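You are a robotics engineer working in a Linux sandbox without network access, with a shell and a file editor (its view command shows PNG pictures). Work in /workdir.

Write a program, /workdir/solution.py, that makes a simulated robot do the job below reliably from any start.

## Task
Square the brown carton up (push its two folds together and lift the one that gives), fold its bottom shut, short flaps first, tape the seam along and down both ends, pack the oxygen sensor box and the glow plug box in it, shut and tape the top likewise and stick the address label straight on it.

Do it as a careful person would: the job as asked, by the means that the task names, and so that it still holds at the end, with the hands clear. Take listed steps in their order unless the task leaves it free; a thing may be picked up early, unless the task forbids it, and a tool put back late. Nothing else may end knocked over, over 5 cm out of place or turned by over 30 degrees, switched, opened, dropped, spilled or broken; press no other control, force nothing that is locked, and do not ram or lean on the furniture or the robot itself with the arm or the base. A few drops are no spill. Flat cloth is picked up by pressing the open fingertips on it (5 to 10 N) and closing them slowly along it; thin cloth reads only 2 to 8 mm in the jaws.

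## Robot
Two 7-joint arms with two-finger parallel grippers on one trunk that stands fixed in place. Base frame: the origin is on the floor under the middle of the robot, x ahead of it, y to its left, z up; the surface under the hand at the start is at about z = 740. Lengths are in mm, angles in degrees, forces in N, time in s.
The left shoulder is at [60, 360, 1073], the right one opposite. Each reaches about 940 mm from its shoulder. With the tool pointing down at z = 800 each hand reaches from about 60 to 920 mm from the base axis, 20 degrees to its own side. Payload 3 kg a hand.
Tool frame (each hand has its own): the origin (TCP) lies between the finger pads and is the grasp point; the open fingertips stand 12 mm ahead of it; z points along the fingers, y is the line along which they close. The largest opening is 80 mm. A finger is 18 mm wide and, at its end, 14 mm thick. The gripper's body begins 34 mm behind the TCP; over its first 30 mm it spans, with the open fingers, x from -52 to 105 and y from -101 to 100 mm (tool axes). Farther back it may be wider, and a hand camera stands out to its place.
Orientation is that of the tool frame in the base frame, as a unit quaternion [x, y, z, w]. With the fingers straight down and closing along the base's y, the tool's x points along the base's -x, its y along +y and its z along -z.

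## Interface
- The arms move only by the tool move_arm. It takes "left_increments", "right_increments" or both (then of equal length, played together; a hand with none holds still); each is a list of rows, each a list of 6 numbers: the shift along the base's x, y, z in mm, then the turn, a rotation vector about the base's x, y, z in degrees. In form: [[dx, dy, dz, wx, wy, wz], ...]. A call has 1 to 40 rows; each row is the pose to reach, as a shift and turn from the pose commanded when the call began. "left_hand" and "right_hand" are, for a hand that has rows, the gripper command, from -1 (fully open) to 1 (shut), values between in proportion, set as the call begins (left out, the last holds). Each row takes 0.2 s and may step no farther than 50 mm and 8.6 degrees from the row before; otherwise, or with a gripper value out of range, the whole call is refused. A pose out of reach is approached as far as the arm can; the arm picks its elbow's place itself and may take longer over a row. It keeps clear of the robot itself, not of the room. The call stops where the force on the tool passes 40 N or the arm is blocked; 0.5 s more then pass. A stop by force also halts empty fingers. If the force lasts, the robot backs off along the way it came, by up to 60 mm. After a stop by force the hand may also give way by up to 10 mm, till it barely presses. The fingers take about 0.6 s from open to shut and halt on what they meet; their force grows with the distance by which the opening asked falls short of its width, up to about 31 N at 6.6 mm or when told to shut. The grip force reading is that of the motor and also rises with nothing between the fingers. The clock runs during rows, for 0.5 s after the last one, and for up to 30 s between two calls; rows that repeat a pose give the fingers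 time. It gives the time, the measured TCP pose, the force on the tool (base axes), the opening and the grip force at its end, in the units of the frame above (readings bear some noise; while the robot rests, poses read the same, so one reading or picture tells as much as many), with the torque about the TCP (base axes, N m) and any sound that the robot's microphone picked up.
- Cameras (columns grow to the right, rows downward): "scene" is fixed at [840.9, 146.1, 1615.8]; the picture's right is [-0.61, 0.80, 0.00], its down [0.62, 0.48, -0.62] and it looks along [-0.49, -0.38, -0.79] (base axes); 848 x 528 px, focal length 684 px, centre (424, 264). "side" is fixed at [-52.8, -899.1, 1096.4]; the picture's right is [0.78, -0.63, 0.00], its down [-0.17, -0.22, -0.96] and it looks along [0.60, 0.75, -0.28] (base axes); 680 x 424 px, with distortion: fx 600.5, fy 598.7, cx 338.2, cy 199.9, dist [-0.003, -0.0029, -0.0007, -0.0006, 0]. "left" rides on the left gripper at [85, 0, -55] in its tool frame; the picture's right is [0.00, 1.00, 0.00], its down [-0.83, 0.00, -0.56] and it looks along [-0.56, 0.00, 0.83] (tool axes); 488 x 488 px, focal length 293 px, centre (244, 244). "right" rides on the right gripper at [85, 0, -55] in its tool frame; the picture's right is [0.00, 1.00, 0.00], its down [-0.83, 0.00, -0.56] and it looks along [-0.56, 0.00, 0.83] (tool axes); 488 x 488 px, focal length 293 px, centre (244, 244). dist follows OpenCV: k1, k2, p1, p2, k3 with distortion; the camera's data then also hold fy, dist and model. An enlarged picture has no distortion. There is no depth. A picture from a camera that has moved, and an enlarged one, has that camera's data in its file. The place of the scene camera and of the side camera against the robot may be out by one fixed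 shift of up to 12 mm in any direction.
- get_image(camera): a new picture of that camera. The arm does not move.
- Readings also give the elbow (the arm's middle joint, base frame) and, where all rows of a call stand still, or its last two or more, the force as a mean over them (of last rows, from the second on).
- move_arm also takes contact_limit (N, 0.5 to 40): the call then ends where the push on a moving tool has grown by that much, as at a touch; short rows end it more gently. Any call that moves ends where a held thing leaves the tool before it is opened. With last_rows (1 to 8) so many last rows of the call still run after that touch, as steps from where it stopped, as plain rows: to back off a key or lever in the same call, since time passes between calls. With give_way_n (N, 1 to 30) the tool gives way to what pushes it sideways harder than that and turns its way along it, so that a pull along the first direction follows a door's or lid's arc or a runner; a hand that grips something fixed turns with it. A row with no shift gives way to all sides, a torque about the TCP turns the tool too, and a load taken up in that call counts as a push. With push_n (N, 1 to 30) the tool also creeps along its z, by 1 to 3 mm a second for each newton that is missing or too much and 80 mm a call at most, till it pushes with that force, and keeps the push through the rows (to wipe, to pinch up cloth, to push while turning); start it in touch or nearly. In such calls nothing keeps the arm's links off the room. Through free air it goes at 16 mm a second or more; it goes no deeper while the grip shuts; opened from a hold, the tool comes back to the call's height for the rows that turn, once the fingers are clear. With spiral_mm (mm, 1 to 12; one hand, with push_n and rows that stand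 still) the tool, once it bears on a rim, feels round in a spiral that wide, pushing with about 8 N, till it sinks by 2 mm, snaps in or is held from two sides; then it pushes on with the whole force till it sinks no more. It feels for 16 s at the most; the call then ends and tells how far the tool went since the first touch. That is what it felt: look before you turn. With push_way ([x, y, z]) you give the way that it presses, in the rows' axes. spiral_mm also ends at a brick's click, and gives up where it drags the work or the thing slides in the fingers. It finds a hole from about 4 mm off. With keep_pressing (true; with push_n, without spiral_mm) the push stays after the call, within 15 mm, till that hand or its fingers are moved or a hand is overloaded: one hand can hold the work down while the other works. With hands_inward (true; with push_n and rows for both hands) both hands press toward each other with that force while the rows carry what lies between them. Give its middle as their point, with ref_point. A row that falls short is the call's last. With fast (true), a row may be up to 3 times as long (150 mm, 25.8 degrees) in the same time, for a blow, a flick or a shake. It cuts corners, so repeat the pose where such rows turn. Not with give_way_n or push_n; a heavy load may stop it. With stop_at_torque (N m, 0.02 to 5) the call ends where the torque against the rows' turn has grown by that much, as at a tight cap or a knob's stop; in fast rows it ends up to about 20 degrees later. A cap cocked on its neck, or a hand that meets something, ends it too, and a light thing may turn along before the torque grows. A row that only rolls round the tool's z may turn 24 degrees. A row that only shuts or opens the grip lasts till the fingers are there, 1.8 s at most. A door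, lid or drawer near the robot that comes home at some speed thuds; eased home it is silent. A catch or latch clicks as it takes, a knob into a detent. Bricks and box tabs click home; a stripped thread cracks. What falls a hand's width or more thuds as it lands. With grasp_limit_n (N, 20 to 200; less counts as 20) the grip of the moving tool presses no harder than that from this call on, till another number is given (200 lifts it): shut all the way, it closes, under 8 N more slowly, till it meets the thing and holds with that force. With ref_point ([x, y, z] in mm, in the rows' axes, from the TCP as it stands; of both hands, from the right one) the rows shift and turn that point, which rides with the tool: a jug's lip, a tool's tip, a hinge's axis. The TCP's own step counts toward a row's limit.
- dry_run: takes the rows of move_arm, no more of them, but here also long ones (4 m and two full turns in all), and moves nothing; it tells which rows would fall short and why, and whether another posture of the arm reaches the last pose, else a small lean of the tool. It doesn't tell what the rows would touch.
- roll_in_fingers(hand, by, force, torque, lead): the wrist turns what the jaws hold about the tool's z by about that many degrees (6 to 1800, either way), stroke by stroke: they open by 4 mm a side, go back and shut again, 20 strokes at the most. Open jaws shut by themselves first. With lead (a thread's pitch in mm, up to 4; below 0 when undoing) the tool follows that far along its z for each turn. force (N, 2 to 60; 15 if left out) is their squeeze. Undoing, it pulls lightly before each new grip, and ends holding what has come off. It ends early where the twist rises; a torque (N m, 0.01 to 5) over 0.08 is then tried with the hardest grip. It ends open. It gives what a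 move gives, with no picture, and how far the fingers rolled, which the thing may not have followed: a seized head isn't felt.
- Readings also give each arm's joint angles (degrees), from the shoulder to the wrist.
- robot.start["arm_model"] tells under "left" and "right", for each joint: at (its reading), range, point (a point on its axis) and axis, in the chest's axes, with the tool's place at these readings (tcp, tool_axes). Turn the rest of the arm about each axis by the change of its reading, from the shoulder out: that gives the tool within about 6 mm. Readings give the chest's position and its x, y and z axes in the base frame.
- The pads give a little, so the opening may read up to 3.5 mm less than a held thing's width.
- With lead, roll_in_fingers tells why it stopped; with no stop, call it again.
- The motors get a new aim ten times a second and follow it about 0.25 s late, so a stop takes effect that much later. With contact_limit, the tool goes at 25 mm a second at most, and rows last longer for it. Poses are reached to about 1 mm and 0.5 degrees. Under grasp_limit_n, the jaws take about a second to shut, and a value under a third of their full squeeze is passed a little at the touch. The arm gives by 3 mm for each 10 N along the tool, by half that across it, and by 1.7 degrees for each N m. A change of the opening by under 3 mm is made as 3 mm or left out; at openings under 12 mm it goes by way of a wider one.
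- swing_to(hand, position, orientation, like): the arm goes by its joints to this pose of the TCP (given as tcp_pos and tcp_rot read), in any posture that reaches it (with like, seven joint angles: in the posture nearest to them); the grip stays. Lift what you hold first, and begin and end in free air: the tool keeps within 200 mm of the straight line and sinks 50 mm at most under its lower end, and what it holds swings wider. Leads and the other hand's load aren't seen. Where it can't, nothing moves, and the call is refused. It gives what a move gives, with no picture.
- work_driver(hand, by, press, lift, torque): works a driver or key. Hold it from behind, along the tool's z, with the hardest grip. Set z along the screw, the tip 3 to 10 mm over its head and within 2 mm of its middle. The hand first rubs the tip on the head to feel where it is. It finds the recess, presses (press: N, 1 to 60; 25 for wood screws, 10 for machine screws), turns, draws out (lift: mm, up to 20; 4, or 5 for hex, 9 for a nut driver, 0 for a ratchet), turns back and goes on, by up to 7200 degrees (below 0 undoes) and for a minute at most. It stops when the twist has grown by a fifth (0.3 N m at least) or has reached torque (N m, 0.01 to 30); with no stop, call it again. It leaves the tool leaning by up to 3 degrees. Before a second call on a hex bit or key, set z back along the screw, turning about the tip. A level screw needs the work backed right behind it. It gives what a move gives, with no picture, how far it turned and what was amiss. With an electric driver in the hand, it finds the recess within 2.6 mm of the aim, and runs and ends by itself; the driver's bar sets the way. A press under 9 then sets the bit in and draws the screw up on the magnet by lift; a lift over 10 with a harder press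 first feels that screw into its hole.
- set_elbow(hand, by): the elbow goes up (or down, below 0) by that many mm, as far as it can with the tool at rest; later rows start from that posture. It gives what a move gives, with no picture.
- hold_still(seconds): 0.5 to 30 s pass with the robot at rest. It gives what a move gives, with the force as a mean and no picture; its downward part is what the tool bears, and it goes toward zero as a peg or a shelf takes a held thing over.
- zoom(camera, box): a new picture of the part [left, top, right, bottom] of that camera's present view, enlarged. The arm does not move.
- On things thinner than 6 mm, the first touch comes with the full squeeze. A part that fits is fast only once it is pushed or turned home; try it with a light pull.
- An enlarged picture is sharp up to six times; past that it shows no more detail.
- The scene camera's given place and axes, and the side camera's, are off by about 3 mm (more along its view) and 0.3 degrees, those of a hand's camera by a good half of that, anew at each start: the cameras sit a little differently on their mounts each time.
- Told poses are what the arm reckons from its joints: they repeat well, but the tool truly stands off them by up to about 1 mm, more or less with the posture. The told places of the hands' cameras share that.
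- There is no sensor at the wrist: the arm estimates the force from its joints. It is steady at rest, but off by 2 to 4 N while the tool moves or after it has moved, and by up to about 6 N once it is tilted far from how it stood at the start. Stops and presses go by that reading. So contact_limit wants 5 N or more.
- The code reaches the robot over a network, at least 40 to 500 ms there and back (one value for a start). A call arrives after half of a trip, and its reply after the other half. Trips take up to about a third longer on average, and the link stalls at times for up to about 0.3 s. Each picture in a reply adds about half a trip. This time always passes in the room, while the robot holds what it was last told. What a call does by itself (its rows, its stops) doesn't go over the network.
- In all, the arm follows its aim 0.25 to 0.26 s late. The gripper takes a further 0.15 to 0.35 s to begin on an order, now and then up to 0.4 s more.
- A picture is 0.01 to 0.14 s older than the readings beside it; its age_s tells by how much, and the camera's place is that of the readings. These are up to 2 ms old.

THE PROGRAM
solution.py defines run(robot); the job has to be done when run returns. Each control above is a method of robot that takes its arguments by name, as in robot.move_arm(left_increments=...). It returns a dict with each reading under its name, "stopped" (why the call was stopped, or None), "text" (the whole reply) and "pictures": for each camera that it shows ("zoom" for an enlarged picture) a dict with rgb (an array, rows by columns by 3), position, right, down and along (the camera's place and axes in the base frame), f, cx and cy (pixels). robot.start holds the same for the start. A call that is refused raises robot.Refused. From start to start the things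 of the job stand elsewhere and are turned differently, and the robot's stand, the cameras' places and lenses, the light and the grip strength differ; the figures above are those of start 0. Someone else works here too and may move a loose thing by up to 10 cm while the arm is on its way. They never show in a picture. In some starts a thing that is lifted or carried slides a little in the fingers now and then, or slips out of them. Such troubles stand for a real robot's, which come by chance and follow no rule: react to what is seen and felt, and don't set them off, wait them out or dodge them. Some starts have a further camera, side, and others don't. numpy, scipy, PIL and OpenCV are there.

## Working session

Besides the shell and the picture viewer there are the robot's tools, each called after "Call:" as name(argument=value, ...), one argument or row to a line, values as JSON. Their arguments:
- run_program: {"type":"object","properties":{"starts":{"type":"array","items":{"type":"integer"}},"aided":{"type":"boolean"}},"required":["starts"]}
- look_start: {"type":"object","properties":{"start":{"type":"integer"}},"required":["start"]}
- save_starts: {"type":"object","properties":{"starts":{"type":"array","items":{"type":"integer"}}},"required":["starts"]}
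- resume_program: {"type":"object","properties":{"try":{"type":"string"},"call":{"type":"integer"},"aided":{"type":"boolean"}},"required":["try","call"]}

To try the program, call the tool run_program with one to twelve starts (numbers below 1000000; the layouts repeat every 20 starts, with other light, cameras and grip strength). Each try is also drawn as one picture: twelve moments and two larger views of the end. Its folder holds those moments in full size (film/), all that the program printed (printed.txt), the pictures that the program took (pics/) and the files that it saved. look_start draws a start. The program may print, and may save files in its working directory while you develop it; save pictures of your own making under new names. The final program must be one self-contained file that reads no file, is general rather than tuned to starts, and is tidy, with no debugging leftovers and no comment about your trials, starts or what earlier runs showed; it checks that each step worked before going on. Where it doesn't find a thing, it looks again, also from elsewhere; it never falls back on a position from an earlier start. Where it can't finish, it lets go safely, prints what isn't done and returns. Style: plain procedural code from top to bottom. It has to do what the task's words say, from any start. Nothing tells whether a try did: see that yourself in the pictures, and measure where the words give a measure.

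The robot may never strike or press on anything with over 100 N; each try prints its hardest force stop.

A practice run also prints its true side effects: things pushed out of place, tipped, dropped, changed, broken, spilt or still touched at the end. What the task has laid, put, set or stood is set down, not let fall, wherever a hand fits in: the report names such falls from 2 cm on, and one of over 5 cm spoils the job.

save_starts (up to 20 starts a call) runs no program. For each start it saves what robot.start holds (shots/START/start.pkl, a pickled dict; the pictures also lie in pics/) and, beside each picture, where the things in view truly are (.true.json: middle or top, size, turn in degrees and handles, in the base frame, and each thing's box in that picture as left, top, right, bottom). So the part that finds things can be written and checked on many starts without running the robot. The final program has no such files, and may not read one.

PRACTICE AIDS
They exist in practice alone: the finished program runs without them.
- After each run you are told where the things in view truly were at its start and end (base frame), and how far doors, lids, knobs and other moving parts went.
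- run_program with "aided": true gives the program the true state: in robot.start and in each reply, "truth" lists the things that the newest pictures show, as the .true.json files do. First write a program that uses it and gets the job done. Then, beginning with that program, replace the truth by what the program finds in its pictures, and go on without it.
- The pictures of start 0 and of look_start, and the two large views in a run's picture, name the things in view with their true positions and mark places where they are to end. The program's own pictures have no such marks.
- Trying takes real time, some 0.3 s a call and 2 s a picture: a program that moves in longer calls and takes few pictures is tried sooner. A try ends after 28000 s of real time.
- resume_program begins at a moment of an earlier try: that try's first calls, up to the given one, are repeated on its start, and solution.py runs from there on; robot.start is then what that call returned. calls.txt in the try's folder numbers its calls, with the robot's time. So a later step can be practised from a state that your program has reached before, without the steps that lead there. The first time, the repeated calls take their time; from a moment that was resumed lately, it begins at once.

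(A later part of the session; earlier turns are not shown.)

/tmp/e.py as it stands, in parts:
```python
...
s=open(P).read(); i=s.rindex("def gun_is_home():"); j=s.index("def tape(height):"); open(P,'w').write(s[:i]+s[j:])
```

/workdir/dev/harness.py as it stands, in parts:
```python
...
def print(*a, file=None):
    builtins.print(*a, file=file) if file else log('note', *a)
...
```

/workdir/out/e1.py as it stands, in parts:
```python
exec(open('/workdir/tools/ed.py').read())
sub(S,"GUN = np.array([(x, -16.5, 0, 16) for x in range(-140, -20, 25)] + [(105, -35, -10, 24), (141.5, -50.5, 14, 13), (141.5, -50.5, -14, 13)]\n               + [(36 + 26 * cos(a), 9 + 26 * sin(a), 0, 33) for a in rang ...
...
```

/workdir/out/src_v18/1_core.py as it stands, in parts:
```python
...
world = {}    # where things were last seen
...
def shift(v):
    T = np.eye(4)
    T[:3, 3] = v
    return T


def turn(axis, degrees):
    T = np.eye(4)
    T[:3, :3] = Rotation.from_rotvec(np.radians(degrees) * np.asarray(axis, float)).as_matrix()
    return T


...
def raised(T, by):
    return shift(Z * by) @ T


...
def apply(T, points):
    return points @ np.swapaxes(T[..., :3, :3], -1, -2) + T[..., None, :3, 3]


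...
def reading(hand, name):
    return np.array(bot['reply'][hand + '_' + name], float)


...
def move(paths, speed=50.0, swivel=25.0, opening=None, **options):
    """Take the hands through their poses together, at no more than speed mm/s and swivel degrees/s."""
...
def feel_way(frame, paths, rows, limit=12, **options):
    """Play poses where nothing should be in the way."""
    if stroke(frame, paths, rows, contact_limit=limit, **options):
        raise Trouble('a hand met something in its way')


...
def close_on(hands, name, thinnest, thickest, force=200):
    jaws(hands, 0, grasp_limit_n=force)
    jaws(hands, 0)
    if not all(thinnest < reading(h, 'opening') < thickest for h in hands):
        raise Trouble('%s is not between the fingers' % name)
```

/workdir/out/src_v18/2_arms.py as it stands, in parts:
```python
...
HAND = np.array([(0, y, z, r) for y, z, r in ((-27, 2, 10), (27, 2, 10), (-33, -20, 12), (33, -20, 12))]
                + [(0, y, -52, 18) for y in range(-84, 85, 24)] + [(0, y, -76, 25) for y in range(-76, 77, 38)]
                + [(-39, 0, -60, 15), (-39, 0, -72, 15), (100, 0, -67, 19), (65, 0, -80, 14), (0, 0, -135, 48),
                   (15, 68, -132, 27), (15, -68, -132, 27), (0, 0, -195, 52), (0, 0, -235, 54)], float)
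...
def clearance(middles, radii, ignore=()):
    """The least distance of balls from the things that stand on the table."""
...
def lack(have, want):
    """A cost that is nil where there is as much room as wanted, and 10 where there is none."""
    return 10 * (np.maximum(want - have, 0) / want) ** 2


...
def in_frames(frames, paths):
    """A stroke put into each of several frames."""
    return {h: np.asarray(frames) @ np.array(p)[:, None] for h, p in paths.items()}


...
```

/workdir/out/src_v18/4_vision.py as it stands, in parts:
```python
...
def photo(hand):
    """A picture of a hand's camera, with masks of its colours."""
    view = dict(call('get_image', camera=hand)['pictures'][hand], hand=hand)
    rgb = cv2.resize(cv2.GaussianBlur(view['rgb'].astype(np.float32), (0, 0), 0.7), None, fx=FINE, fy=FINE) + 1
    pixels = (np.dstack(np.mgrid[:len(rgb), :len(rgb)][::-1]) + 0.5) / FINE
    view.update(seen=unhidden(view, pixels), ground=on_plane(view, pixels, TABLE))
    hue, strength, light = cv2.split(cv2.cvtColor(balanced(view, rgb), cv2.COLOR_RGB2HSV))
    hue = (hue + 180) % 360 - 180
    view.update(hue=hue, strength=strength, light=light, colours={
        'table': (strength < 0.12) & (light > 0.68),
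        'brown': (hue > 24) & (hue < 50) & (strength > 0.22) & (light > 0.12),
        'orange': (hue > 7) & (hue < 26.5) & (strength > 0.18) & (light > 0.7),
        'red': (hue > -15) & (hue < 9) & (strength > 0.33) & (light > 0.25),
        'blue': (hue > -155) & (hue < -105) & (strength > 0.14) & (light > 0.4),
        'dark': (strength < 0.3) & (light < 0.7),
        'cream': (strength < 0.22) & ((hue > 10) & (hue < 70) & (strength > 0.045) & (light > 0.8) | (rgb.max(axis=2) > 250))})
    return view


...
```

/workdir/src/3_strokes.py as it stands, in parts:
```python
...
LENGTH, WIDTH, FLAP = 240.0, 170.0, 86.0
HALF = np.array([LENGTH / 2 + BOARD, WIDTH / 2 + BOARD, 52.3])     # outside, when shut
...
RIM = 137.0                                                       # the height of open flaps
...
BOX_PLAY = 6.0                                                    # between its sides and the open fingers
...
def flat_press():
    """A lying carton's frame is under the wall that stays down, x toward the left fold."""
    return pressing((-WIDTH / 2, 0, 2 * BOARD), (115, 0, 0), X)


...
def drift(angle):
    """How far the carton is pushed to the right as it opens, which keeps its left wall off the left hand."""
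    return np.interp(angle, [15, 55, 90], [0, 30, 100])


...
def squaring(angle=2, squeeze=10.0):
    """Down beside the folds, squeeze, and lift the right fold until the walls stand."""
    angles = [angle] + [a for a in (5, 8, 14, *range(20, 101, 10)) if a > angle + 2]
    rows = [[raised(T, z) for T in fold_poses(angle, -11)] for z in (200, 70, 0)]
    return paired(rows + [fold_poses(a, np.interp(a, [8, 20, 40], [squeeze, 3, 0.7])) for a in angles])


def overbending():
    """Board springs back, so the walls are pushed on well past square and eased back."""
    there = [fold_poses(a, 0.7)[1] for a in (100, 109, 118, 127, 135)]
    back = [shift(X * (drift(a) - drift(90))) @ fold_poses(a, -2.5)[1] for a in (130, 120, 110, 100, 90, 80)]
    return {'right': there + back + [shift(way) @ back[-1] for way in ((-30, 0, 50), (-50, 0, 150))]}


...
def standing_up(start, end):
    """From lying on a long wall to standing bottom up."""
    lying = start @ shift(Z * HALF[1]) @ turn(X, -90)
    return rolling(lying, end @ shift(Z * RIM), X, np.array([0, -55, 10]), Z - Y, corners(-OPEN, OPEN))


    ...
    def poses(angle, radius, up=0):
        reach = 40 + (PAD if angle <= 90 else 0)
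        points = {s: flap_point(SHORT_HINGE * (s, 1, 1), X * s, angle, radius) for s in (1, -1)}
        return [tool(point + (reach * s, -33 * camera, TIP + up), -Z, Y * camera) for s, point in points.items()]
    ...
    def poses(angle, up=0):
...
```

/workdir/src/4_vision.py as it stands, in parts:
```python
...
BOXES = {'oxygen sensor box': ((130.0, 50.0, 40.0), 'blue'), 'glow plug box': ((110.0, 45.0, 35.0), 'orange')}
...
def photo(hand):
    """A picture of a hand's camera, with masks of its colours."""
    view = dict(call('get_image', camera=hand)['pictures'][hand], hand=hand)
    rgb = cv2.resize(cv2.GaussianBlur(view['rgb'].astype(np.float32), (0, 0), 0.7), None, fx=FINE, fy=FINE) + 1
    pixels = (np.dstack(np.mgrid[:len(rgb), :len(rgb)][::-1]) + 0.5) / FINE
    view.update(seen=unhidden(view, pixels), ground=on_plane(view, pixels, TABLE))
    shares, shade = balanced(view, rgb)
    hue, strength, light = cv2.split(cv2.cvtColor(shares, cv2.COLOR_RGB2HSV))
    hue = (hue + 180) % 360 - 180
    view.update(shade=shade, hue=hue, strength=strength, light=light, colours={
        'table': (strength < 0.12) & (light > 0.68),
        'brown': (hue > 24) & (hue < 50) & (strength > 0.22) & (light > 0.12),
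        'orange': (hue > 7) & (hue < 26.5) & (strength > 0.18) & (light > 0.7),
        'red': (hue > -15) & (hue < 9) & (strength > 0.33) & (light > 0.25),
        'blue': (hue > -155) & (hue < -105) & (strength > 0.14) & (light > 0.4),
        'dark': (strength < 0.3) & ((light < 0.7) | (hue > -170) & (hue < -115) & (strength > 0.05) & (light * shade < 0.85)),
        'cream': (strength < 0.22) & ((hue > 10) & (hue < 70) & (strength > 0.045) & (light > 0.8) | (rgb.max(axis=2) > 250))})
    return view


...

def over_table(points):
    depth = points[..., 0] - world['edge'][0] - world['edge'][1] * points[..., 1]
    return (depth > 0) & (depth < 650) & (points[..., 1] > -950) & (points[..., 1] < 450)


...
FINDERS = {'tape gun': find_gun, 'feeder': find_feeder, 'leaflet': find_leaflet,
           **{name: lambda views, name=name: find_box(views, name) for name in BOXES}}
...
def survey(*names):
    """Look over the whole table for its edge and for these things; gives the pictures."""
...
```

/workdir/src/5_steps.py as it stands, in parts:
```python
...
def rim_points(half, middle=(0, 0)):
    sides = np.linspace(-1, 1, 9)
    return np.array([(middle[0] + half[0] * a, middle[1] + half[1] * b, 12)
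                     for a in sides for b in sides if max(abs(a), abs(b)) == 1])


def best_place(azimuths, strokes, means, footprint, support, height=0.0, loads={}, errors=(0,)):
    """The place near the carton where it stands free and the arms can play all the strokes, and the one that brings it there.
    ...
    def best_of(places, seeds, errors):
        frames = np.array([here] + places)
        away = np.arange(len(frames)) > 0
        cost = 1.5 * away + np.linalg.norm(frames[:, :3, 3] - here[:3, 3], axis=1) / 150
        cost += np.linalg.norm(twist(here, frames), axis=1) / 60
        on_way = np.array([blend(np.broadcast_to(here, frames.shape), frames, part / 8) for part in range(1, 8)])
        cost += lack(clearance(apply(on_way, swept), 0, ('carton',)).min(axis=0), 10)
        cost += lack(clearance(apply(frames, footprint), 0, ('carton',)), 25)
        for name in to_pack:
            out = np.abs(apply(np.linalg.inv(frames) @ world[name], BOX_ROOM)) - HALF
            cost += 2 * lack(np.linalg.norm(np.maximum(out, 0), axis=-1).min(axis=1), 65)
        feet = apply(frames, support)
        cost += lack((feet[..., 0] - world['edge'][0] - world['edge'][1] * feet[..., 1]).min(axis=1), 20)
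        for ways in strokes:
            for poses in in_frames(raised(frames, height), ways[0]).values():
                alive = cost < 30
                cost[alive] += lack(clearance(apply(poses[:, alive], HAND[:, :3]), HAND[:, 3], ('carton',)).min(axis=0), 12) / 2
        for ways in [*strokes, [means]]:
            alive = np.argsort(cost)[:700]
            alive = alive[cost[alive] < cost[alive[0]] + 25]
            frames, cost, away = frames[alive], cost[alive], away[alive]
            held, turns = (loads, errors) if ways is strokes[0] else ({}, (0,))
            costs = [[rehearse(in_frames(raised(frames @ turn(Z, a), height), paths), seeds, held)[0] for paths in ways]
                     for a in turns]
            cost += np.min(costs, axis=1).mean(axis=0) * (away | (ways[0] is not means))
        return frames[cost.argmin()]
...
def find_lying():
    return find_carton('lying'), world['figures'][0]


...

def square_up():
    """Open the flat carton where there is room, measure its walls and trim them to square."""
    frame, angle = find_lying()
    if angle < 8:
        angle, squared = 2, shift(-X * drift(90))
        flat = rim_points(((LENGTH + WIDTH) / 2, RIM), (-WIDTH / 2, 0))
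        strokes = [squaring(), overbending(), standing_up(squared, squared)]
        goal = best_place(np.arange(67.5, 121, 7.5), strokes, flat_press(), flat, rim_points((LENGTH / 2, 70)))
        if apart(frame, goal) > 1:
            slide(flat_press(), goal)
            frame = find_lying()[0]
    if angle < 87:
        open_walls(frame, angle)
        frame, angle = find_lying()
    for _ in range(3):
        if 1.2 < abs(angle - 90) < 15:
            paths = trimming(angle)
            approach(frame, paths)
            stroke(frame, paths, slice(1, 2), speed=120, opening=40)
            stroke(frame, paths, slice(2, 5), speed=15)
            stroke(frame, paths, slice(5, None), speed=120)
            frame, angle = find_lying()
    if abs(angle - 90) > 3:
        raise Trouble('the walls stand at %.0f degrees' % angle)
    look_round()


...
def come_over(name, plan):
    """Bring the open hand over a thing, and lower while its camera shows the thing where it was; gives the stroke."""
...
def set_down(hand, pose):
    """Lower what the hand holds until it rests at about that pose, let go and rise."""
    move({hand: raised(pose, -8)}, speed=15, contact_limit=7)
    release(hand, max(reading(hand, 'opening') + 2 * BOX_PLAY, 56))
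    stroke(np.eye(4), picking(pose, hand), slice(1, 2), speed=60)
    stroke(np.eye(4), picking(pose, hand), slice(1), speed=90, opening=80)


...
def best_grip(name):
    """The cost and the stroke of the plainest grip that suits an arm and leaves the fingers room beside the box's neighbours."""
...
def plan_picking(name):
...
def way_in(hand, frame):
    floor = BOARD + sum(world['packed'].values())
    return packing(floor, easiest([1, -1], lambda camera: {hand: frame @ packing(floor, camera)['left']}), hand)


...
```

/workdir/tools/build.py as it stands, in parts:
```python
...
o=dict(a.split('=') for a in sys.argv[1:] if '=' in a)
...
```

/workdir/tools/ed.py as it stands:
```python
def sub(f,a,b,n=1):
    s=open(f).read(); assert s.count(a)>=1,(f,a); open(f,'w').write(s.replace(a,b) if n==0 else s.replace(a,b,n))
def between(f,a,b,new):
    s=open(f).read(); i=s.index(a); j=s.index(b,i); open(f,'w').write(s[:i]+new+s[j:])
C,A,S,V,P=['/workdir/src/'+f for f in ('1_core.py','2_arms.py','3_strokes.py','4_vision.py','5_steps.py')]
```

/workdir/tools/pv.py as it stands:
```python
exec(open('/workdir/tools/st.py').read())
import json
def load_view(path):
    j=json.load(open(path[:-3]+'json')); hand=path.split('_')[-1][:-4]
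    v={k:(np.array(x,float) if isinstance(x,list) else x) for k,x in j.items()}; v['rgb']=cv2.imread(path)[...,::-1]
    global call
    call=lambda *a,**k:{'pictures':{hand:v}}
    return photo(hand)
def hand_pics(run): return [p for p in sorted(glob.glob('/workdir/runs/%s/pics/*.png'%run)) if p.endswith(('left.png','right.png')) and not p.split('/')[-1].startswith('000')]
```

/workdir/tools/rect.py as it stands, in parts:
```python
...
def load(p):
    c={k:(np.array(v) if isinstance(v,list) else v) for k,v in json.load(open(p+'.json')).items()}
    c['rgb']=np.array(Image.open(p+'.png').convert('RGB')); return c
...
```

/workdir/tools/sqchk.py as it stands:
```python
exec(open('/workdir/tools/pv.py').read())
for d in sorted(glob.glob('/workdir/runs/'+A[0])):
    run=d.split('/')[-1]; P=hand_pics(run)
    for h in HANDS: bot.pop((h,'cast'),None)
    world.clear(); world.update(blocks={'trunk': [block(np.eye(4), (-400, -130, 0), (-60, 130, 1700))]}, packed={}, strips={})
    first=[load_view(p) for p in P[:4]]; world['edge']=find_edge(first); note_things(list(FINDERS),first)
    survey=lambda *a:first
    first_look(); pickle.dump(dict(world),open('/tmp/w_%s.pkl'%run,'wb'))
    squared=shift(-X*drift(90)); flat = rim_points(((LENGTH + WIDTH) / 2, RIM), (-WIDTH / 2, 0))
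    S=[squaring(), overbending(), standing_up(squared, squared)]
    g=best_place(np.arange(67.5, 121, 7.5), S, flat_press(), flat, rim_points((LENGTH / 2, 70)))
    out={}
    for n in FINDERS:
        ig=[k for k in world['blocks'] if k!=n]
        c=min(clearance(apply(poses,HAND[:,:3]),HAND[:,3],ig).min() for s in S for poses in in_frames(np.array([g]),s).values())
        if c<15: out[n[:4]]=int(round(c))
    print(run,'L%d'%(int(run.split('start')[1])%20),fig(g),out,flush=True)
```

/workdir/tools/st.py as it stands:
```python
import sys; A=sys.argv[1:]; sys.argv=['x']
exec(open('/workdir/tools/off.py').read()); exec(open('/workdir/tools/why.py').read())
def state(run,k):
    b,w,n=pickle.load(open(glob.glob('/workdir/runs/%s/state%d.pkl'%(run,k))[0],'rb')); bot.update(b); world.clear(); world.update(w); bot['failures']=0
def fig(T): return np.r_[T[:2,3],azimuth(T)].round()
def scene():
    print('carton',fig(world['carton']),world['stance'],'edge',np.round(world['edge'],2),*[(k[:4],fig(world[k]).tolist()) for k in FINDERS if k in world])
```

```bash
cat /tmp/bash_jobs.1000/6e36bba2bb31/stdout /tmp/bash_jobs.1000/6e36bba2bb31/stderr
```

```text
127_start80 L0 [ 350. -230.  102.] {'tape': 4, 'oxyg': 6}
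129_start100 L0 [ 350. -242.  102.] {'tape': 4, 'oxyg': 9}
127_start81 L1 [ 480. -218.   87.] {}
141_start101 L1 [ 480. -230.   90.] {}
127_start82 L2 [ 340. -267.  102.] {'tape': 4, 'oxyg': 8}
141_start102 L2 [ 340. -242.  105.] {'tape': 4, 'oxyg': 12}
127_start83 L3 [ 380. -205.  105.] {'tape': 3, 'oxyg': 7}
141_start103 L3 [ 560. -155.  105.] {'tape': 14, 'feed': 1, 'oxyg': 1}
127_start84 L4 [ 410. -167.   93.] {'tape': 4, 'feed': 10, 'oxyg': 9}
141_start104 L4 [ 410. -167.   93.] {'tape': 4, 'feed': 10, 'oxyg': 10}
127_start85 L5 [ 390. -205.  105.] {'tape': 14, 'feed': 8}
141_start105 L5 [ 390. -205.  105.] {'tape': 14, 'feed': 8}
127_start86 L6 [ 380. -155.  105.] {'tape': 4}
141_start106 L6 [ 380. -155.  102.] {'tape': 4}
127_start87 L7 [ 390. -255.  105.] {'tape': 15, 'feed': 8}
141_start107 L7 [ 390. -255.  105.] {'tape': 14, 'feed': 8}
127_start88 L8 [430. -80.  98.] {'feed': 11, 'oxyg': 15}
141_start108 L8 [420. -93.  98.] {'tape': 11, 'oxyg': 11}
127_start89 L9 [ 390. -155.  110.] {'tape': 4, 'oxyg': -4}
141_start109 L9 [ 390. -155.  108.] {'tape': 2, 'oxyg': -7}
129_start90 L10 [ 420. -242.   90.] {'tape': 12}
141_start110 L10 [ 420. -242.   90.] {'tape': 13}
129_start91 L11 [460. -80.  82.] {}
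141_start111 L11 [460. -80.  82.] {}
129_start92 L12 [ 410. -255.   94.] {'tape': 6, 'feed': 8}
141_start112 L12 [ 400. -243.   90.] {'feed': 8}
129_start113 L13 [ 430. -181.   87.] {}
129_start114 L14 [ 590. -192.  101.] {}
129_start134 L14 [ 590. -192.  101.] {}
129_start95 L15 [ 430. -130.   98.] {}
129_start96 L16 [ 390. -105.  108.] {'tape': 15, 'feed': 8, 'oxyg': 13}
129_start97 L17 [ 550. -155.   78.] {}
129_start98 L18 [ 370. -167.  105.] {'tape': 12}
129_start99 L19 [ 480. -255.  105.] {'tape': 10, 'feed': 8}
def pick_up(hand, name, load, pose, home):
    """Note what the hand now holds and where it belongs, and lift it from the pose."""
    bot[hand, 'busy'], bot[hand, 'load'], bot[hand, 'home'] = name, load, home
    world['blocks'].pop(name, None)
    stroke(np.eye(4), picking(pose, hand), slice(1, None, -1), speed=100)


def release(hand, opening=80):
    jaws([hand], opening, grasp_limit_n=200)
    bot[hand, 'busy'], bot[hand, 'load'] = None, NO_LOAD


def set_down(hand, pose):
    """Lower what the hand holds until it rests at about that pose, let go and rise."""
    move({hand: raised(pose, -8)}, speed=15, contact_limit=7)
    release(hand, max(reading(hand, 'opening') + 2 * BOX_PLAY, 56))
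    stroke(np.eye(4), picking(pose, hand), slice(1, 2), speed=60)
    stroke(np.eye(4), picking(pose, hand), slice(1), speed=90, opening=80)


def put_back(hand):
    """Set what the hand holds down where it belongs, or farther out if something is in the way there."""
    name = bot[hand, 'busy']
    for out in (0, 150, 300):
        pose = shift(X * out) @ bot[hand, 'home']
        take_up(np.eye(4), picking(pose, hand), loads={hand: bot[hand, 'load']}, ignore=())
        if not move({hand: raised(pose, 20)}, contact_limit=15):
            break
        stroke(np.eye(4), picking(pose, hand), slice(1))
    set_down(hand, pose)
    found = FINDERS[name]([photo(hand)])
    if found is not None:
        world[name] = found


def open_spot():
    """The gun's place, or a spot beyond it that lies well clear of the robot and the table's edge."""
    home = world.get('home', world['tape gun'])
    return shift(X * max(0, world['edge'][0] + world['edge'][1] * home[1, 3] + 300 - home[0, 3])) @ home


def drag_gun():
def open_top():
    look_round()
    spread_long_flaps(HALF[2], packing(BOARD))


def best_grip(name):
    """The cost and the stroke of the plainest grip that suits an arm and leaves the fingers room beside the box's neighbours."""
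    options = list(itertools.product((0, 180), (-22, -16, -36), (0, 10, -10, 18, -18)))
    y = BOXES[name][0][1] / 2 + BOX_PLAY + PAD / 2
    fingers = np.array([(0, side * (y + out), z, r) for side in (1, -1) for out, z, r in ((0, 2, 10), (6, -20, 12))])
    choices = []
    for h in HANDS:
        costs = efforts(options, lambda option: picking(world[name] @ box_grip(*option), h), ignore=(name,), loads={h: fingers})
        choices += [(cost + abs(x + 22) / 10 + abs(roll) / 5 + (h == 'right'), h, (end, x, roll))
                    for cost, (end, x, roll) in zip(costs, options)]
    cost, hand, option = min(choices)
    return cost, picking(box_grip(*option), hand)


def plan_picking(name):
    cost, paths = best_grip(name)
    if cost > 10:
        spread_long_flaps(HALF[2], packing(BOARD))
        find_standing(HALF[2])
        cost, paths = best_grip(name)
    return paths


def is_packed(name, frame, view):
    """Whether the box's colour fills a good part of its own size inside the carton."""
    (length, width, height), colour = BOXES[name]
    level = shift(Z * (BOARD + height + sum(world['packed'].values()) - HALF[2]))
    inside = corners((-LENGTH / 2, -WIDTH / 2, 0), (LENGTH / 2, WIDTH / 2, 0))
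    return colour_share(view, colour, [inside], frame @ level) * LENGTH * WIDTH > 0.3 * length * width


def way_in(hand, frame):
    floor = BOARD + sum(world['packed'].values())
    return packing(floor, easiest([1, -1], lambda camera: {hand: frame @ packing(floor, camera)['left']}), hand)


def pack(name):
    """A box that slipped on its way is looked for in the carton first, then on the table."""
    _, width, height = BOXES[name][0]
    frame = find_standing(HALF[2])
    if name not in world['blocks']:
        take_up(frame, way_in('left', frame))
        if is_packed(name, frame, photo('left')):
            world['packed'][name] = height
            return
        survey(name)
    paths = come_over(name, lambda: plan_picking(name))
    (hand, poses), = paths.items()
    frame, grip = raised(world['carton'], HALF[2]), world[name] @ poses[2]
    inward = way_in(hand, frame)
    feel_way(world[name], paths, slice(2, 3), opening=width + 2 * BOX_PLAY)
    close_on([hand], 'the ' + name, height - 5, width + 8, 20)
    upright = reading(hand, 'opening') > (width + height) / 2
    pick_up(hand, name, BOX_LOAD, grip, grip)
    take_up(frame, inward, loads={hand: BOX_LOAD})
    if move({hand: raised(frame @ inward[hand][2], 14)}, contact_limit=15):
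        raise Trouble('the %s met something on its way in' % name)
    set_down(hand, frame @ inward[hand][2])
    if not is_packed(name, frame, photo(hand)):
        raise Trouble('the %s is not where it was put' % name)
    world['packed'][name] = height if upright else width


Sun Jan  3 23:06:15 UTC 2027
```

```bash
cd /workdir && grep -n "BOX_ROOM\b" src/*.py | head -3; sed -n 346,364p src/5_steps.py; grep -n "^def picking" -A5 src/3_strokes.py; grep -n "^def box_grip" -A6 src/3_strokes.py; sed -n 166,175p src/1_core.py; sed -n 4,9p src/5_steps.py; grep -n "^def in_frames" -A4 src/*.py; grep -n "world\['edge'\]\[0\]" src/*.py
```

```text
src/3_strokes.py:28:BOX_ROOM = np.array([(0, y, 0) for y in (-100, 0, 100)], float)   # the span of the hand that takes it
src/5_steps.py:28:            out = np.abs(apply(np.linalg.inv(frames) @ world[name], BOX_ROOM)) - HALF
def drag_gun():
    """A gun that lies where no grip has room is drawn toward the open by its roll."""
    gun = world['tape gun'] @ GUN_RESTS[world['gun rest']]

    def remoteness(way):
        room = clearance(apply(gun, GUN[:, :3]) + np.linspace(0.2, 1, 5)[:, None, None] * way, GUN[:, 3], ('tape gun',))
        return np.linalg.norm(gun[:3, 3] + way - open_spot()[:3, 3]) + 10 * lack(room, 80).sum()
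    way = min((turn(Z, a)[:3, 0] * length for a in range(0, 360, 15) for length in (120, 220)), key=remoteness)
    strokes = [dragging(apply(gun, ROLL) + Z * 27, way, camera, lean) for lean in (0, 15, 30) for camera in range(0, 360, 20)]
    paths = strokes[np.argmin(gun_efforts(strokes, lambda paths: paths) + np.linspace(0, 2, len(strokes)))]
    take_up(np.eye(4), paths, ignore=('tape gun',))
    world['gun rest'] = None
    feel_way(np.eye(4), paths, slice(1, 2), opening=30)
    move({'right': [bot['right']] * 4}, push_n=15, push_way=[0, 0, -1])
    nudge(['right'], way, push_n=15, push_way=[0, 0, -1])
    stroke(np.eye(4), paths, slice(2, None), speed=100, opening=80)
    survey('tape gun')


243:def picking(grip, hand):
244-    return {hand: [raised(grip, z) for z in (230, 70, 0)]}
245-
246-
247-def handle_grip(rest, x, lean, camera):
248-    """A grip on the handle of a gun that lies flat, with the camera toward its nose (1) or away from it (-1)."""
277:def box_grip(end=0, x=-22, roll=0):
278-    return turn(Z, end) @ shift((x, 0, 31 + abs(roll) / 6)) @ turn(X, roll) @ tool((0, 0, 0), -Z, X)
279-
280-
281-def packing(floor, camera=1, hand='left'):
282-    """A box goes in across the seam, into the middle, where the short flaps miss it.
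283-
def close_on(hands, name, thinnest, thickest, force=200):
    jaws(hands, 0, grasp_limit_n=force)
    jaws(hands, 0)
    if not all(thinnest < reading(h, 'opening') < thickest for h in hands):
        raise Trouble('%s is not between the fingers' % name)
def rim_points(half, middle=(0, 0)):
    sides = np.linspace(-1, 1, 9)
    return np.array([(middle[0] + half[0] * a, middle[1] + half[1] * b, 12)
                     for a in sides for b in sides if max(abs(a), abs(b)) == 1])


src/2_arms.py:163:def in_frames(frames, paths):
src/2_arms.py-164-    """A stroke put into each of several frames."""
src/2_arms.py-165-    return {h: np.asarray(frames) @ np.array(p)[:, None] for h, p in paths.items()}
src/2_arms.py-166-
src/2_arms.py-167-
src/4_vision.py:55:    near, depth = (world['edge'][0] + 20, 420) if world.get('edge') else (450, 170)
src/4_vision.py:144:    depth = points[..., 0] - world['edge'][0] - world['edge'][1] * points[..., 1]
src/5_steps.py:31:        cost += lack((feet[..., 0] - world['edge'][0] - world['edge'][1] * feet[..., 1]).min(axis=1), 20)
src/5_steps.py:343:    return shift(X * max(0, world['edge'][0] + world['edge'][1] * home[1, 3] + 300 - home[0, 3])) @ home
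```

```bash
cd /workdir && python3 - <<'E'
exec(open('/workdir/tools/ed.py').read())
sub(V,"    view.update(shade=shade, hue=hue, strength","    view.update(hue=hue, strength")
sub(V,"""def over_table(points):
    depth = points[..., 0] - world['edge'][0] - world['edge'][1] * points[..., 1]
""","""def from_edge(points):
    return points[..., 0] - world['edge'][0] - world['edge'][1] * points[..., 1]


def over_table(points):
    depth = from_edge(points)
""")
sub(P,"""        feet = apply(frames, support)
        cost += lack((feet[..., 0] - world['edge'][0] - world['edge'][1] * feet[..., 1]).min(axis=1), 20)
""","""        cost += lack(from_edge(apply(frames, support)).min(axis=1), 20)
""")
sub(P,"max(0, world['edge'][0] + world['edge'][1] * home[1, 3] + 300 - home[0, 3])","max(0, 300 - from_edge(home[:3, 3]))")
sub(P,'''def square_up():
''','''def squaring_place():
    squared, flat = shift(-X * drift(90)), rim_points(((LENGTH + WIDTH) / 2, RIM), (-WIDTH / 2, 0))
    strokes = [squaring(), overbending(), standing_up(squared, squared)]
    return best_place(np.arange(67.5, 121, 7.5), strokes, flat_press(), flat, rim_points((LENGTH / 2, 70)))


def is_in_way(name, frame, paths):
    others = [thing for thing in world['blocks'] if thing != name]
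    return any(clearance(apply(frame @ T, HAND[:, :3]), HAND[:, 3], others) < 0 for path in paths.values() for T in path)


def move_aside(name):
    """Slide a box a little way, to where it has more room."""
    def room(way):
        rim = apply(way @ world[name], rim_points(np.divide(BOXES[name][0], 2)))
        return min(clearance(rim, 0, (name,)), from_edge(rim).min() + 30)
    hand, grip = grip_box(name, lambda: best_grip(name)[1])
    way = max((shift(turn(Z, a)[:3, 0] * 45) for a in range(0, 360, 15)), key=room)
    move({hand: raised(way @ grip, 3)}, speed=30)
    set_down(hand, way @ grip)
    survey(name)


def square_up():
''')
sub(P,"""        angle, squared = 2, shift(-X * drift(90))
        flat = rim_points(((LENGTH + WIDTH) / 2, RIM), (-WIDTH / 2, 0))
        strokes = [squaring(), overbending(), standing_up(squared, squared)]
        goal = best_place(np.arange(67.5, 121, 7.5), strokes, flat_press(), flat, rim_points((LENGTH / 2, 70)))
""","""        angle, goal = 2, squaring_place()
        for name in BOXES:
            if is_in_way(name, goal, squaring()):
                move_aside(name)
                frame, goal = find_lying()[0], squaring_place()
""")
sub(P,'''def is_packed(name, frame, view):
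''','''def grip_box(name, plan):
    """Shut a hand lightly on a box; gives that hand and its pose."""
    _, width, height = BOXES[name][0]
    paths = come_over(name, plan)
    (hand, poses), = paths.items()
    feel_way(world[name], paths, slice(2, 3), opening=width + 2 * BOX_PLAY)
    close_on([hand], 'the ' + name, height - 5, width + 8, 20)
    return hand, world[name] @ poses[2]


def is_packed(name, frame, view):
''')
sub(P,"""    paths = come_over(name, lambda: plan_picking(name))
    (hand, poses), = paths.items()
    frame, grip = raised(world['carton'], HALF[2]), world[name] @ poses[2]
    inward = way_in(hand, frame)
    feel_way(world[name], paths, slice(2, 3), opening=width + 2 * BOX_PLAY)
    close_on([hand], 'the ' + name, height - 5, width + 8, 20)
    upright = reading(hand, 'opening') > (width + height) / 2
""","""    hand, grip = grip_box(name, lambda: plan_picking(name))
    frame, upright = raised(world['carton'], HALF[2]), reading(hand, 'opening') > (width + height) / 2
    inward = way_in(hand, frame)
""")
E
python3 tools/build.py last=2 verbose=1; cat tools/build.py | head -40
```

```text
"""build.py [from=RUN:STEP] [last=N] [retry=1] [verbose=1] [extra=file] | final"""
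import sys,glob,base64,pickle,ast
o=dict(a.split('=') for a in sys.argv[1:] if '=' in a)
s=''.join(open(f).read() for f in sorted(glob.glob('/workdir/src/[0-9]*.py')))
if 'final' not in sys.argv:
    state,first='',0
    if 'from' in o:
        r,first=o['from'].split(':'); d=sorted(glob.glob("/workdir/runs/%s*"%r),key=len)[0]
        raw=open('%s/state%s.pkl'%(d,first),'rb').read(); state=base64.b64encode(raw).decode()
        print('resume',d.split('/')[-1],'call',pickle.loads(raw)[2])
    s+='\nSTATE=%r\nFIRST,LAST,RETRY,VERBOSE=%s,%s,%s,%s\n'%(state,first,o.get('last',99),o.get('retry',0),o.get('verbose',0))+open('/workdir/dev/harness.py').read()
    if 'extra' in o: s+=open(o['extra']).read()
ast.parse(s); open('/workdir/solution.py','w').write(s)
```

Call:
run_program(
  starts=[109,89],
)

```text
start 109: the program ran to its end; ended at 180 s after 79 calls; force stops 0; side effects: none; picture: runs/142_start109/film.png
truly, at the start (base frame, mm): brown carton middle [403.0, -171.0, 742.0], turned -69.0 degrees; oxygen sensor box middle [407.0, 31.0, 760.0], turned 18.0 degrees; brown carton inside top [361.0, -188.0, 828.0], turned -69.0 degrees; glow plug box middle [496.0, 181.0, 757.0], turned 22.0 degrees; address label middle [650.0, 31.0, 815.0], turned -98.0 degrees; brown carton back wall middle [465.0, -330.0, 752.0], turned to 178.0 degrees (shut 90.0, open 0.0); brown carton back top flap middle [552.0, -295.0, 752.0], turned to 0.0 degrees (shut 90.0, open 0.0); brown carton right wall middle [478.0, -362.0, 745.0], turned to 2.0 degrees (shut 90.0, open 0.0); brown carton back bottom flap middle [377.0, -364.0, 752.0], turned to 0.0 degrees (shut 90.0, open 0.0); brown carton left wall middle [390.0, -139.0, 749.0], turned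 to 2.0 degrees (shut 90.0, open 0.0); brown carton front top flap middle [490.0, -137.0, 742.0], turned to 0.0 degrees (shut 90.0, open 0.0); brown carton left top flap middle [474.0, -106.0, 749.0], turned to 0.0 degrees (shut 90.0, open 0.0); brown carton right bottom flap middle [394.0, -395.0, 745.0], turned to -0.0 degrees (shut 90.0, open 0.0); brown carton front bottom flap middle [315.0, -206.0, 742.0], turned to 0.0 degrees (shut 90.0, open 0.0); brown carton left bottom flap middle [306.0, -172.0, 749.0], turned to 0.0 degrees (shut 90.0, open 0.0); red tape gun middle [506.0, -531.0, 769.0], turned 11.0 degrees
truly, at the end (base frame, mm): brown carton middle [417.0, -262.0, 742.0], turned -72.0 degrees; oxygen sensor box middle [407.0, 31.0, 760.0], turned 18.0 degrees; brown carton inside top [374.0, -276.0, 828.0], turned -72.0 degrees; glow plug box middle [496.0, 181.0, 757.0], turned 22.0 degrees; address label middle [650.0, 31.0, 815.0], turned -98.0 degrees; brown carton back top flap middle [505.0, -230.0, 915.0], turned to 0.0 degrees (shut 90.0, open 0.0); brown carton back wall middle [416.0, -259.0, 915.0], turned to 89.2 degrees (shut 90.0, open 0.0); brown carton right top flap middle [540.0, -348.0, 829.0], turned to 0.0 degrees (shut 90.0, open 0.0); brown carton right wall middle [454.0, -376.0, 829.0], turned to 90.8 degrees (shut 90.0, open 0.0); brown carton back bottom flap middle [327.0, -289.0, 915.0], turned to 0.0 degrees (shut 90.0, open 0.0); brown carton left top flap middle [463.0, -117.0, 829.0], turned to -0.0 degrees (shut 90.0, open 0.0); brown carton right bottom flap middle [369.0, -405.0, 829.0], turned to 0.0 degrees (shut 90.0, open 0.0)
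truly, parts that move: brown carton back wall turns from 90 (shut) to 0 (open) degrees: 178 at the start, 45 to 178 on the way, 89.2 at the end; brown carton back top flap turns from 90 (shut) to 0 (open) degrees: 0 at the start, 0 to 0 on the way, 0 at the end; brown carton right wall turns from 90 (shut) to 0 (open) degrees: 2 at the start, 2 to 135 on the way, 90.8 at the end; brown carton back bottom flap turns from 90 (shut) to 0 (open) degrees: 0 at the start, 0 to 0 on the way, 0 at the end; brown carton left wall turns from 90 (shut) to 0 (open) degrees: 2 at the start, 2 to 135 on the way, 90.8 at the end; brown carton front top flap turns from 90 (shut) to 0 (open) degrees: 0 at the start, 0 to 0 on the way, 0 at the end; brown carton left top flap turns from 90 (shut) to 0 (open) degrees: 0 at the start, 0 to 0 on the way, -0 at the end; brown carton right bottom flap turns from 90 (shut) to 0 (open) degrees: -0 at the start, -0 to -0 on the way, 0 at the end
DONE to 1 call 79 MB 371 cpu 58

start 89: the program ran to its end; ended at 190 s after 79 calls; force stops 0; side effects: none; picture: runs/142_start89/film.png
truly, at the start (base frame, mm): oxygen sensor box middle [407.0, 32.0, 760.0], turned 18.0 degrees; brown carton inside top [361.0, -188.0, 828.0], turned -69.0 degrees; glow plug box middle [496.0, 181.0, 757.0], turned 22.0 degrees; address label middle [650.0, 31.0, 815.0], turned -98.0 degrees; label feeder middle [676.0, 27.0, 777.0], turned -98.0 degrees; brown carton back top flap middle [552.0, -295.0, 752.0], turned to 0.0 degrees (shut 90.0, open 0.0); brown carton right top flap middle [561.0, -329.0, 745.0], turned to -0.0 degrees (shut 90.0, open 0.0); brown carton back wall middle [465.0, -329.0, 752.0], turned to 178.0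 degrees (shut 90.0, open 0.0); brown carton right wall middle [478.0, -362.0, 745.0], turned to 2.0 degrees (shut 90.0, open 0.0); leaflet middle [877.0, -278.0, 873.0], turned -84.0 degrees; red tape gun middle [506.0, -531.0, 769.0], turned 11.0 degrees; brown carton front top flap middle [490.0, -137.0, 742.0], turned to 0.0 degrees (shut 90.0, open 0.0); brown carton left top flap middle [474.0, -106.0, 749.0], turned to 0.0 degrees (shut 90.0, open 0.0); brown carton back bottom flap middle [378.0, -364.0, 752.0], turned to 0.0 degrees (shut 90.0, open 0.0); brown carton right bottom flap middle [394.0, -395.0, 745.0], turned to -0.0 degrees (shut 90.0, open 0.0); brown carton left wall middle [390.0, -139.0, 749.0], turned to 2.0 degrees (shut 90.0, open 0.0)
truly, at the end (base frame, mm): brown carton middle [417.0, -265.0, 742.0], turned -71.0 degrees; oxygen sensor box middle [407.0, 32.0, 760.0], turned 18.0 degrees; brown carton inside top [374.0, -279.0, 828.0], turned -71.0 degrees; glow plug box middle [496.0, 181.0, 757.0], turned 22.0 degrees; address label middle [650.0, 31.0, 815.0], turned -98.0 degrees; brown carton back top flap middle [504.0, -230.0, 915.0], turned to 0.0 degrees (shut 90.0, open 0.0); brown carton back wall middle [415.0, -260.0, 915.0], turned to 88.3 degrees (shut 90.0, open 0.0); brown carton right top flap middle [540.0, -349.0, 829.0], turned to -0.0 degrees (shut 90.0, open 0.0); brown carton right wall middle [455.0, -378.0, 829.0], turned to 91.7 degrees (shut 90.0, open 0.0); brown carton back bottom flap middle [326.0, -290.0, 915.0], turned to 0.0 degrees (shut 90.0, open 0.0); brown carton left top flap middle [462.0, -118.0, 829.0], turned to -0.0 degrees (shut 90.0, open 0.0); brown carton right bottom flap middle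 [369.0, -407.0, 829.0], turned to -0.0 degrees (shut 90.0, open 0.0)
truly, parts that move: brown carton back top flap turns from 90 (shut) to 0 (open) degrees: 0 at the start, 0 to 0 on the way, 0 at the end; brown carton right top flap turns from 90 (shut) to 0 (open) degrees: -0 at the start, -0 to -0 on the way, -0 at the end; brown carton back wall turns from 90 (shut) to 0 (open) degrees: 178 at the start, 45 to 178 on the way, 88.3 at the end; brown carton right wall turns from 90 (shut) to 0 (open) degrees: 2 at the start, 2 to 135 on the way, 91.7 at the end; brown carton front top flap turns from 90 (shut) to 0 (open) degrees: 0 at the start, 0 to 0 on the way, 0 at the end; brown carton left top flap turns from 90 (shut) to 0 (open) degrees: 0 at the start, 0 to 0 on the way, -0 at the end; brown carton back bottom flap turns from 90 (shut) to 0 (open) degrees: 0 at the start, 0 to 0 on the way, 0 at the end; brown carton right bottom flap turns from 90 (shut) to 0 (open) degrees: -0 at the start, -0 to -0 on the way, -0 at the end
DONE to 1 call 79 MB 372 cpu 54
```

```bash
cd /workdir && python3 tools/sqchk.py '142_*'; cat > /tmp/d5.py <<'E'
exec(open('/workdir/tools/pv.py').read())
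for run in ('142_start109','141_start109','141_start103','127_start80'):
    world.clear(); world.update(pickle.load(open('/tmp/w_%s.pkl'%run,'rb')))
    def rep():
        g=squaring_place(); out={}
        for n in FINDERS:
            ig=[k for k in world['blocks'] if k!=n]
            c=min(clearance(apply(poses,HAND[:,:3]),HAND[:,3],ig).min() for poses in in_frames(np.array([g]),squaring()).values())
            if c<25: out[n[:4]]=int(round(c))
        print(run,fig(g),out,[is_in_way(n,g,squaring()) for n in BOXES],flush=True)
    rep()
    name='oxygen sensor box'
    def room(way):
        rim = apply(way @ world[name], rim_points(np.divide(BOXES[name][0], 2)))
        return min(clearance(rim, 0, (name,)), from_edge(rim).min() + 30)
    way = max((shift(turn(Z, a)[:3, 0] * 45) for a in range(0, 360, 15)), key=room); print('  way',way[:2,3].round(),room(np.eye(4)),room(way))
    world[name]=way@world[name]; world['blocks'][name]=[(way@T,h) for T,h in world['blocks'][name]]
    rep()
E
python3 /tmp/d5.py
```

```text
142_start109 L9 [ 380. -167.  108.] {'tape': -4, 'oxyg': 3}
142_start89 L9 [ 380. -167.  108.] {'tape': -3, 'oxyg': 4}
142_start109 [ 380. -167.  108.] {'tape': -4, 'oxyg': 3} [False, False]
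  way [39. 22.] 38.63765749865833 47.616167277827444
142_start109 [ 390. -155.  105.] {'tape': 3, 'oxyg': 9} [False, False]
141_start109 [ 390. -155.  108.] {'tape': 2, 'oxyg': -7} [True, False]
  way [-39.  22.] 37.832918585287636 47.92578859996462
141_start109 [ 440. -130.   82.] {'tape': 6, 'oxyg': 10} [False, False]
141_start103 [ 560. -155.  105.] {'tape': 14, 'feed': 1, 'oxyg': 1} [False, False]
  way [-39.  22.] 14.16262061901105 32.91573331317581
141_start103 [ 530. -155.  108.] {'tape': 17, 'feed': 10, 'oxyg': 10} [False, False]
127_start80 [ 350. -230.  102.] {'tape': 4, 'oxyg': 6} [False, False]
  way [-22.  39.] 9.902814735414182 48.86246851549342
127_start80 [ 410. -230.   94.] {'tape': 4, 'feed': 15, 'oxyg': 9} [False, False]
```

```bash
cd /workdir && python3 - <<'E'
exec(open('/workdir/tools/ed.py').read())
s=open(P).read()
a=s.index('def is_in_way'); b=s.index('def square_up')
s=s[:a]+'''def all_but(name):
    return [thing for thing in world['blocks'] if thing != name]


def is_in_way(name, frame, paths):
    """Whether the hands lack room for a stroke and pass close by this thing."""
    balls = np.vstack([apply(frame @ T, HAND[:, :3]) for path in paths.values() for T in path])
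    return sum(clearance(balls, np.resize(HAND[:, 3], len(balls)), ignore) for ignore in (all_but(name), ['carton'])) < 6


def move_aside(name):
    """Slide a box a little way off the carton, to where it has room."""
    def crowding(way):
        rim = apply(way @ world[name], rim_points(np.divide(BOXES[name][0], 2)))
        room = min(clearance(rim, 0, [name]), from_edge(rim).min())
        return lack(clearance(rim, 0, all_but('carton')), 100) + lack(room, 45)
    hand, grip = grip_box(name, lambda: best_grip(name)[1])
    way = min((shift(turn(Z, a)[:3, 0] * 45) for a in range(0, 360, 15)), key=crowding)
    move({hand: raised(way @ grip, 3)}, speed=30)
    set_down(hand, way @ grip)
    survey(name)


'''+s[b:]
open(P,'w').write(s)
E
python3 tools/build.py last=3 verbose=1
```

```text
(no output)
```

Call:
run_program(
  starts=[109,103],
)

```text
start 109: the program ran to its end; ended at 313 s after 129 calls; force stops 0; side effects: none; picture: runs/143_start109/film.png
truly, at the start (base frame, mm): brown carton middle [403.0, -171.0, 742.0], turned -69.0 degrees; oxygen sensor box middle [407.0, 31.0, 760.0], turned 18.0 degrees; brown carton inside top [361.0, -188.0, 828.0], turned -69.0 degrees; glow plug box middle [496.0, 181.0, 757.0], turned 22.0 degrees; address label middle [650.0, 31.0, 815.0], turned -98.0 degrees; brown carton back wall middle [465.0, -330.0, 752.0], turned to 178.0 degrees (shut 90.0, open 0.0); brown carton back top flap middle [552.0, -295.0, 752.0], turned to 0.0 degrees (shut 90.0, open 0.0); brown carton right wall middle [478.0, -362.0, 745.0], turned to 2.0 degrees (shut 90.0, open 0.0); brown carton back bottom flap middle [377.0, -364.0, 752.0], turned to 0.0 degrees (shut 90.0, open 0.0); brown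 carton left wall middle [390.0, -139.0, 749.0], turned to 2.0 degrees (shut 90.0, open 0.0); brown carton front top flap middle [490.0, -137.0, 742.0], turned to 0.0 degrees (shut 90.0, open 0.0); brown carton left top flap middle [474.0, -106.0, 749.0], turned to 0.0 degrees (shut 90.0, open 0.0); brown carton right bottom flap middle [394.0, -395.0, 745.0], turned to -0.0 degrees (shut 90.0, open 0.0); brown carton front bottom flap middle [315.0, -206.0, 742.0], turned to 0.0 degrees (shut 90.0, open 0.0); brown carton left bottom flap middle [306.0, -172.0, 749.0], turned to 0.0 degrees (shut 90.0, open 0.0); red tape gun middle [506.0, -531.0, 769.0], turned 11.0 degrees
truly, at the end (base frame, mm): brown carton middle [342.0, -228.0, 876.0], turned -96.0 degrees; oxygen sensor box middle [384.0, 70.0, 760.0], turned 18.0 degrees; brown carton inside top [428.0, -238.0, 921.0], turned -96.0 degrees; glow plug box middle [496.0, 181.0, 757.0], turned 22.0 degrees; address label middle [650.0, 31.0, 815.0], turned -98.0 degrees; brown carton left bottom flap middle [442.0, -116.0, 966.0], turned to -0.0 degrees (shut 90.0, open 0.0); brown carton right bottom flap middle [415.0, -358.0, 966.0], turned to 0.0 degrees (shut 90.0, open 0.0); brown carton front bottom flap middle [342.0, -228.0, 970.0], turned to 0.0 degrees (shut 90.0, open 0.0); brown carton back bottom flap middle [515.0, -245.0, 970.0], turned to 0.0 degrees (shut 90.0, open 0.0)
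truly, parts that move: brown carton back wall turns from 90 (shut) to 0 (open) degrees: 178 at the start, 45 to 178 on the way, 89.3 at the end; brown carton back top flap turns from 90 (shut) to 0 (open) degrees: 0 at the start, -0.2 to 0 on the way, -0.2 at the end; brown carton right wall turns from 90 (shut) to 0 (open) degrees: 2 at the start, 2 to 135 on the way, 90.7 at the end; brown carton back bottom flap turns from 90 (shut) to 0 (open) degrees: 0 at the start, 0 to 0 on the way, 0 at the end; brown carton left wall turns from 90 (shut) to 0 (open) degrees: 2 at the start, 2 to 135 on the way, 90.7 at the end; brown carton front top flap turns from 90 (shut) to 0 (open) degrees: 0 at the start, 0 to 1.2 on the way, 1.2 at the end; brown carton left top flap turns from 90 (shut) to 0 (open) degrees: 0 at the start, 0 to 0 on the way, -0 at the end; brown carton right bottom flap turns from 90 (shut) to 0 (open) degrees: -0 at the start, -0 to -0 on the way, 0 at the end
DONE to 2 call 127 MB 372 cpu 107

start 103: the program ran to its end; ended at 269 s after 100 calls; force stops 0; side effects: none; picture: runs/143_start103/film.png
truly, at the start (base frame, mm): brown carton middle [470.0, -165.0, 742.0], turned -90.0 degrees; oxygen sensor box middle [421.0, 2.0, 760.0], turned 171.0 degrees; brown carton inside top [425.0, -165.0, 828.0], turned -90.0 degrees; glow plug box middle [388.0, 141.0, 757.0], turned 60.0 degrees; address label middle [585.0, 90.0, 815.0], turned -90.0 degrees; brown carton back wall middle [470.0, -335.0, 752.0], turned to 178.0 degrees (shut 90.0, open 0.0); brown carton back bottom flap middle [376.0, -335.0, 752.0], turned to 0.0 degrees (shut 90.0, open 0.0); brown carton right wall middle [470.0, -370.0, 745.0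], turned to 2.0 degrees (shut 90.0, open 0.0); brown carton right bottom flap middle [380.0, -370.0, 745.0], turned to -0.0 degrees (shut 90.0, open 0.0); brown carton back top flap middle [564.0, -335.0, 752.0], turned to 0.0 degrees (shut 90.0, open 0.0); brown carton front bottom flap middle [376.0, -165.0, 742.0], turned to 0.0 degrees (shut 90.0, open 0.0); brown carton right top flap middle [560.0, -370.0, 745.0], turned to -0.0 degrees (shut 90.0, open 0.0); brown carton left wall middle [470.0, -130.0, 749.0], turned to 2.0 degrees (shut 90.0, open 0.0); brown carton left bottom flap middle [380.0, -130.0, 749.0], turned to 0.0 degrees (shut 90.0, open 0.0); label feeder middle [611.0, 90.0, 777.0], turned -90.0 degrees; brown carton front top flap middle [564.0, -165.0, 742.0], turned to 0.0 degrees (shut 90.0, open 0.0)
truly, at the end (base frame, mm): brown carton middle [348.0, -227.0, 876.0], turned -109.0 degrees; oxygen sensor box middle [421.0, 2.0, 760.0], turned 171.0 degrees; brown carton inside top [430.0, -255.0, 921.0], turned -109.0 degrees; glow plug box middle [388.0, 141.0, 757.0], turned 60.0 degrees; address label middle [585.0, 90.0, 815.0], turned -90.0 degrees; brown carton left bottom flap middle [470.0, -141.0, 966.0], turned to -0.0 degrees (shut 90.0, open 0.0); brown carton right bottom flap middle [390.0, -371.0, 966.0], turned to -0.0 degrees (shut 90.0, open 0.0); brown carton front bottom flap middle [348.0, -227.0, 970.0], turned to 0.0 degrees (shut 90.0, open 0.0); brown carton back bottom flap middle [512.0, -285.0, 970.0], turned to 0.0 degrees (shut 90.0, open 0.0)
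truly, parts that move: brown carton back wall turns from 90 (shut) to 0 (open) degrees: 178 at the start, 45 to 178 on the way, 90.4 at the end; brown carton back bottom flap turns from 90 (shut) to 0 (open) degrees: 0 at the start, 0 to 0 on the way, 0 at the end; brown carton right wall turns from 90 (shut) to 0 (open) degrees: 2 at the start, 2 to 135 on the way, 89.6 at the end; brown carton right bottom flap turns from 90 (shut) to 0 (open) degrees: -0 at the start, -0 to -0 on the way, -0 at the end; brown carton back top flap turns from 90 (shut) to 0 (open) degrees: 0 at the start, -0.4 to 0 on the way, -0.4 at the end; brown carton front bottom flap turns from 90 (shut) to 0 (open) degrees: 0 at the start, 0 to 0 on the way, 0 at the end; brown carton right top flap turns from 90 (shut) to 0 (open) degrees: -0 at the start, -0 to -0 on the way, -0 at the end; brown carton left wall turns from 90 (shut) to 0 (open) degrees: 2 at the start, 2 to 135 on the way, 89.6 at the end
DONE to 2 call 98 MB 372 cpu 91
```

```bash
cd /workdir && python3 tools/build.py final && cp solution.py final_v21.py && python3 -m pyflakes solution.py 2>&1 | head; awk 'length>130' solution.py | wc -l; sed -e 's/^        for v in (a,b): v\[.rgb.\]=.*/        print(a["file"],b["file"],h)\n&/' tools/strips.py > /tmp/s2.py; python3 /tmp/s2.py /tmp/t.png 141_start103 | tee /tmp/o.txt; python3 - <<'E'
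import cv2,numpy as np
l=open('/tmp/o.txt').read().strip().split('\n')[-1].split()
cv2.imwrite('/tmp/a.png',np.hstack([cv2.resize(cv2.imread(p),None,fx=1.5,fy=1.5) for p in l[:2]]))
E
```

```text
python3.13: No module named pyflakes
0
/workdir/runs/141_start103/pics/313_left.png /workdir/runs/141_start103/pics/314_right.png 137.0
/workdir/runs/141_start103/pics/389_left.png /workdir/runs/141_start103/pics/390_right.png 137.0
/workdir/runs/141_start103/pics/720_left.png /workdir/runs/141_start103/pics/721_right.png 52.3
```

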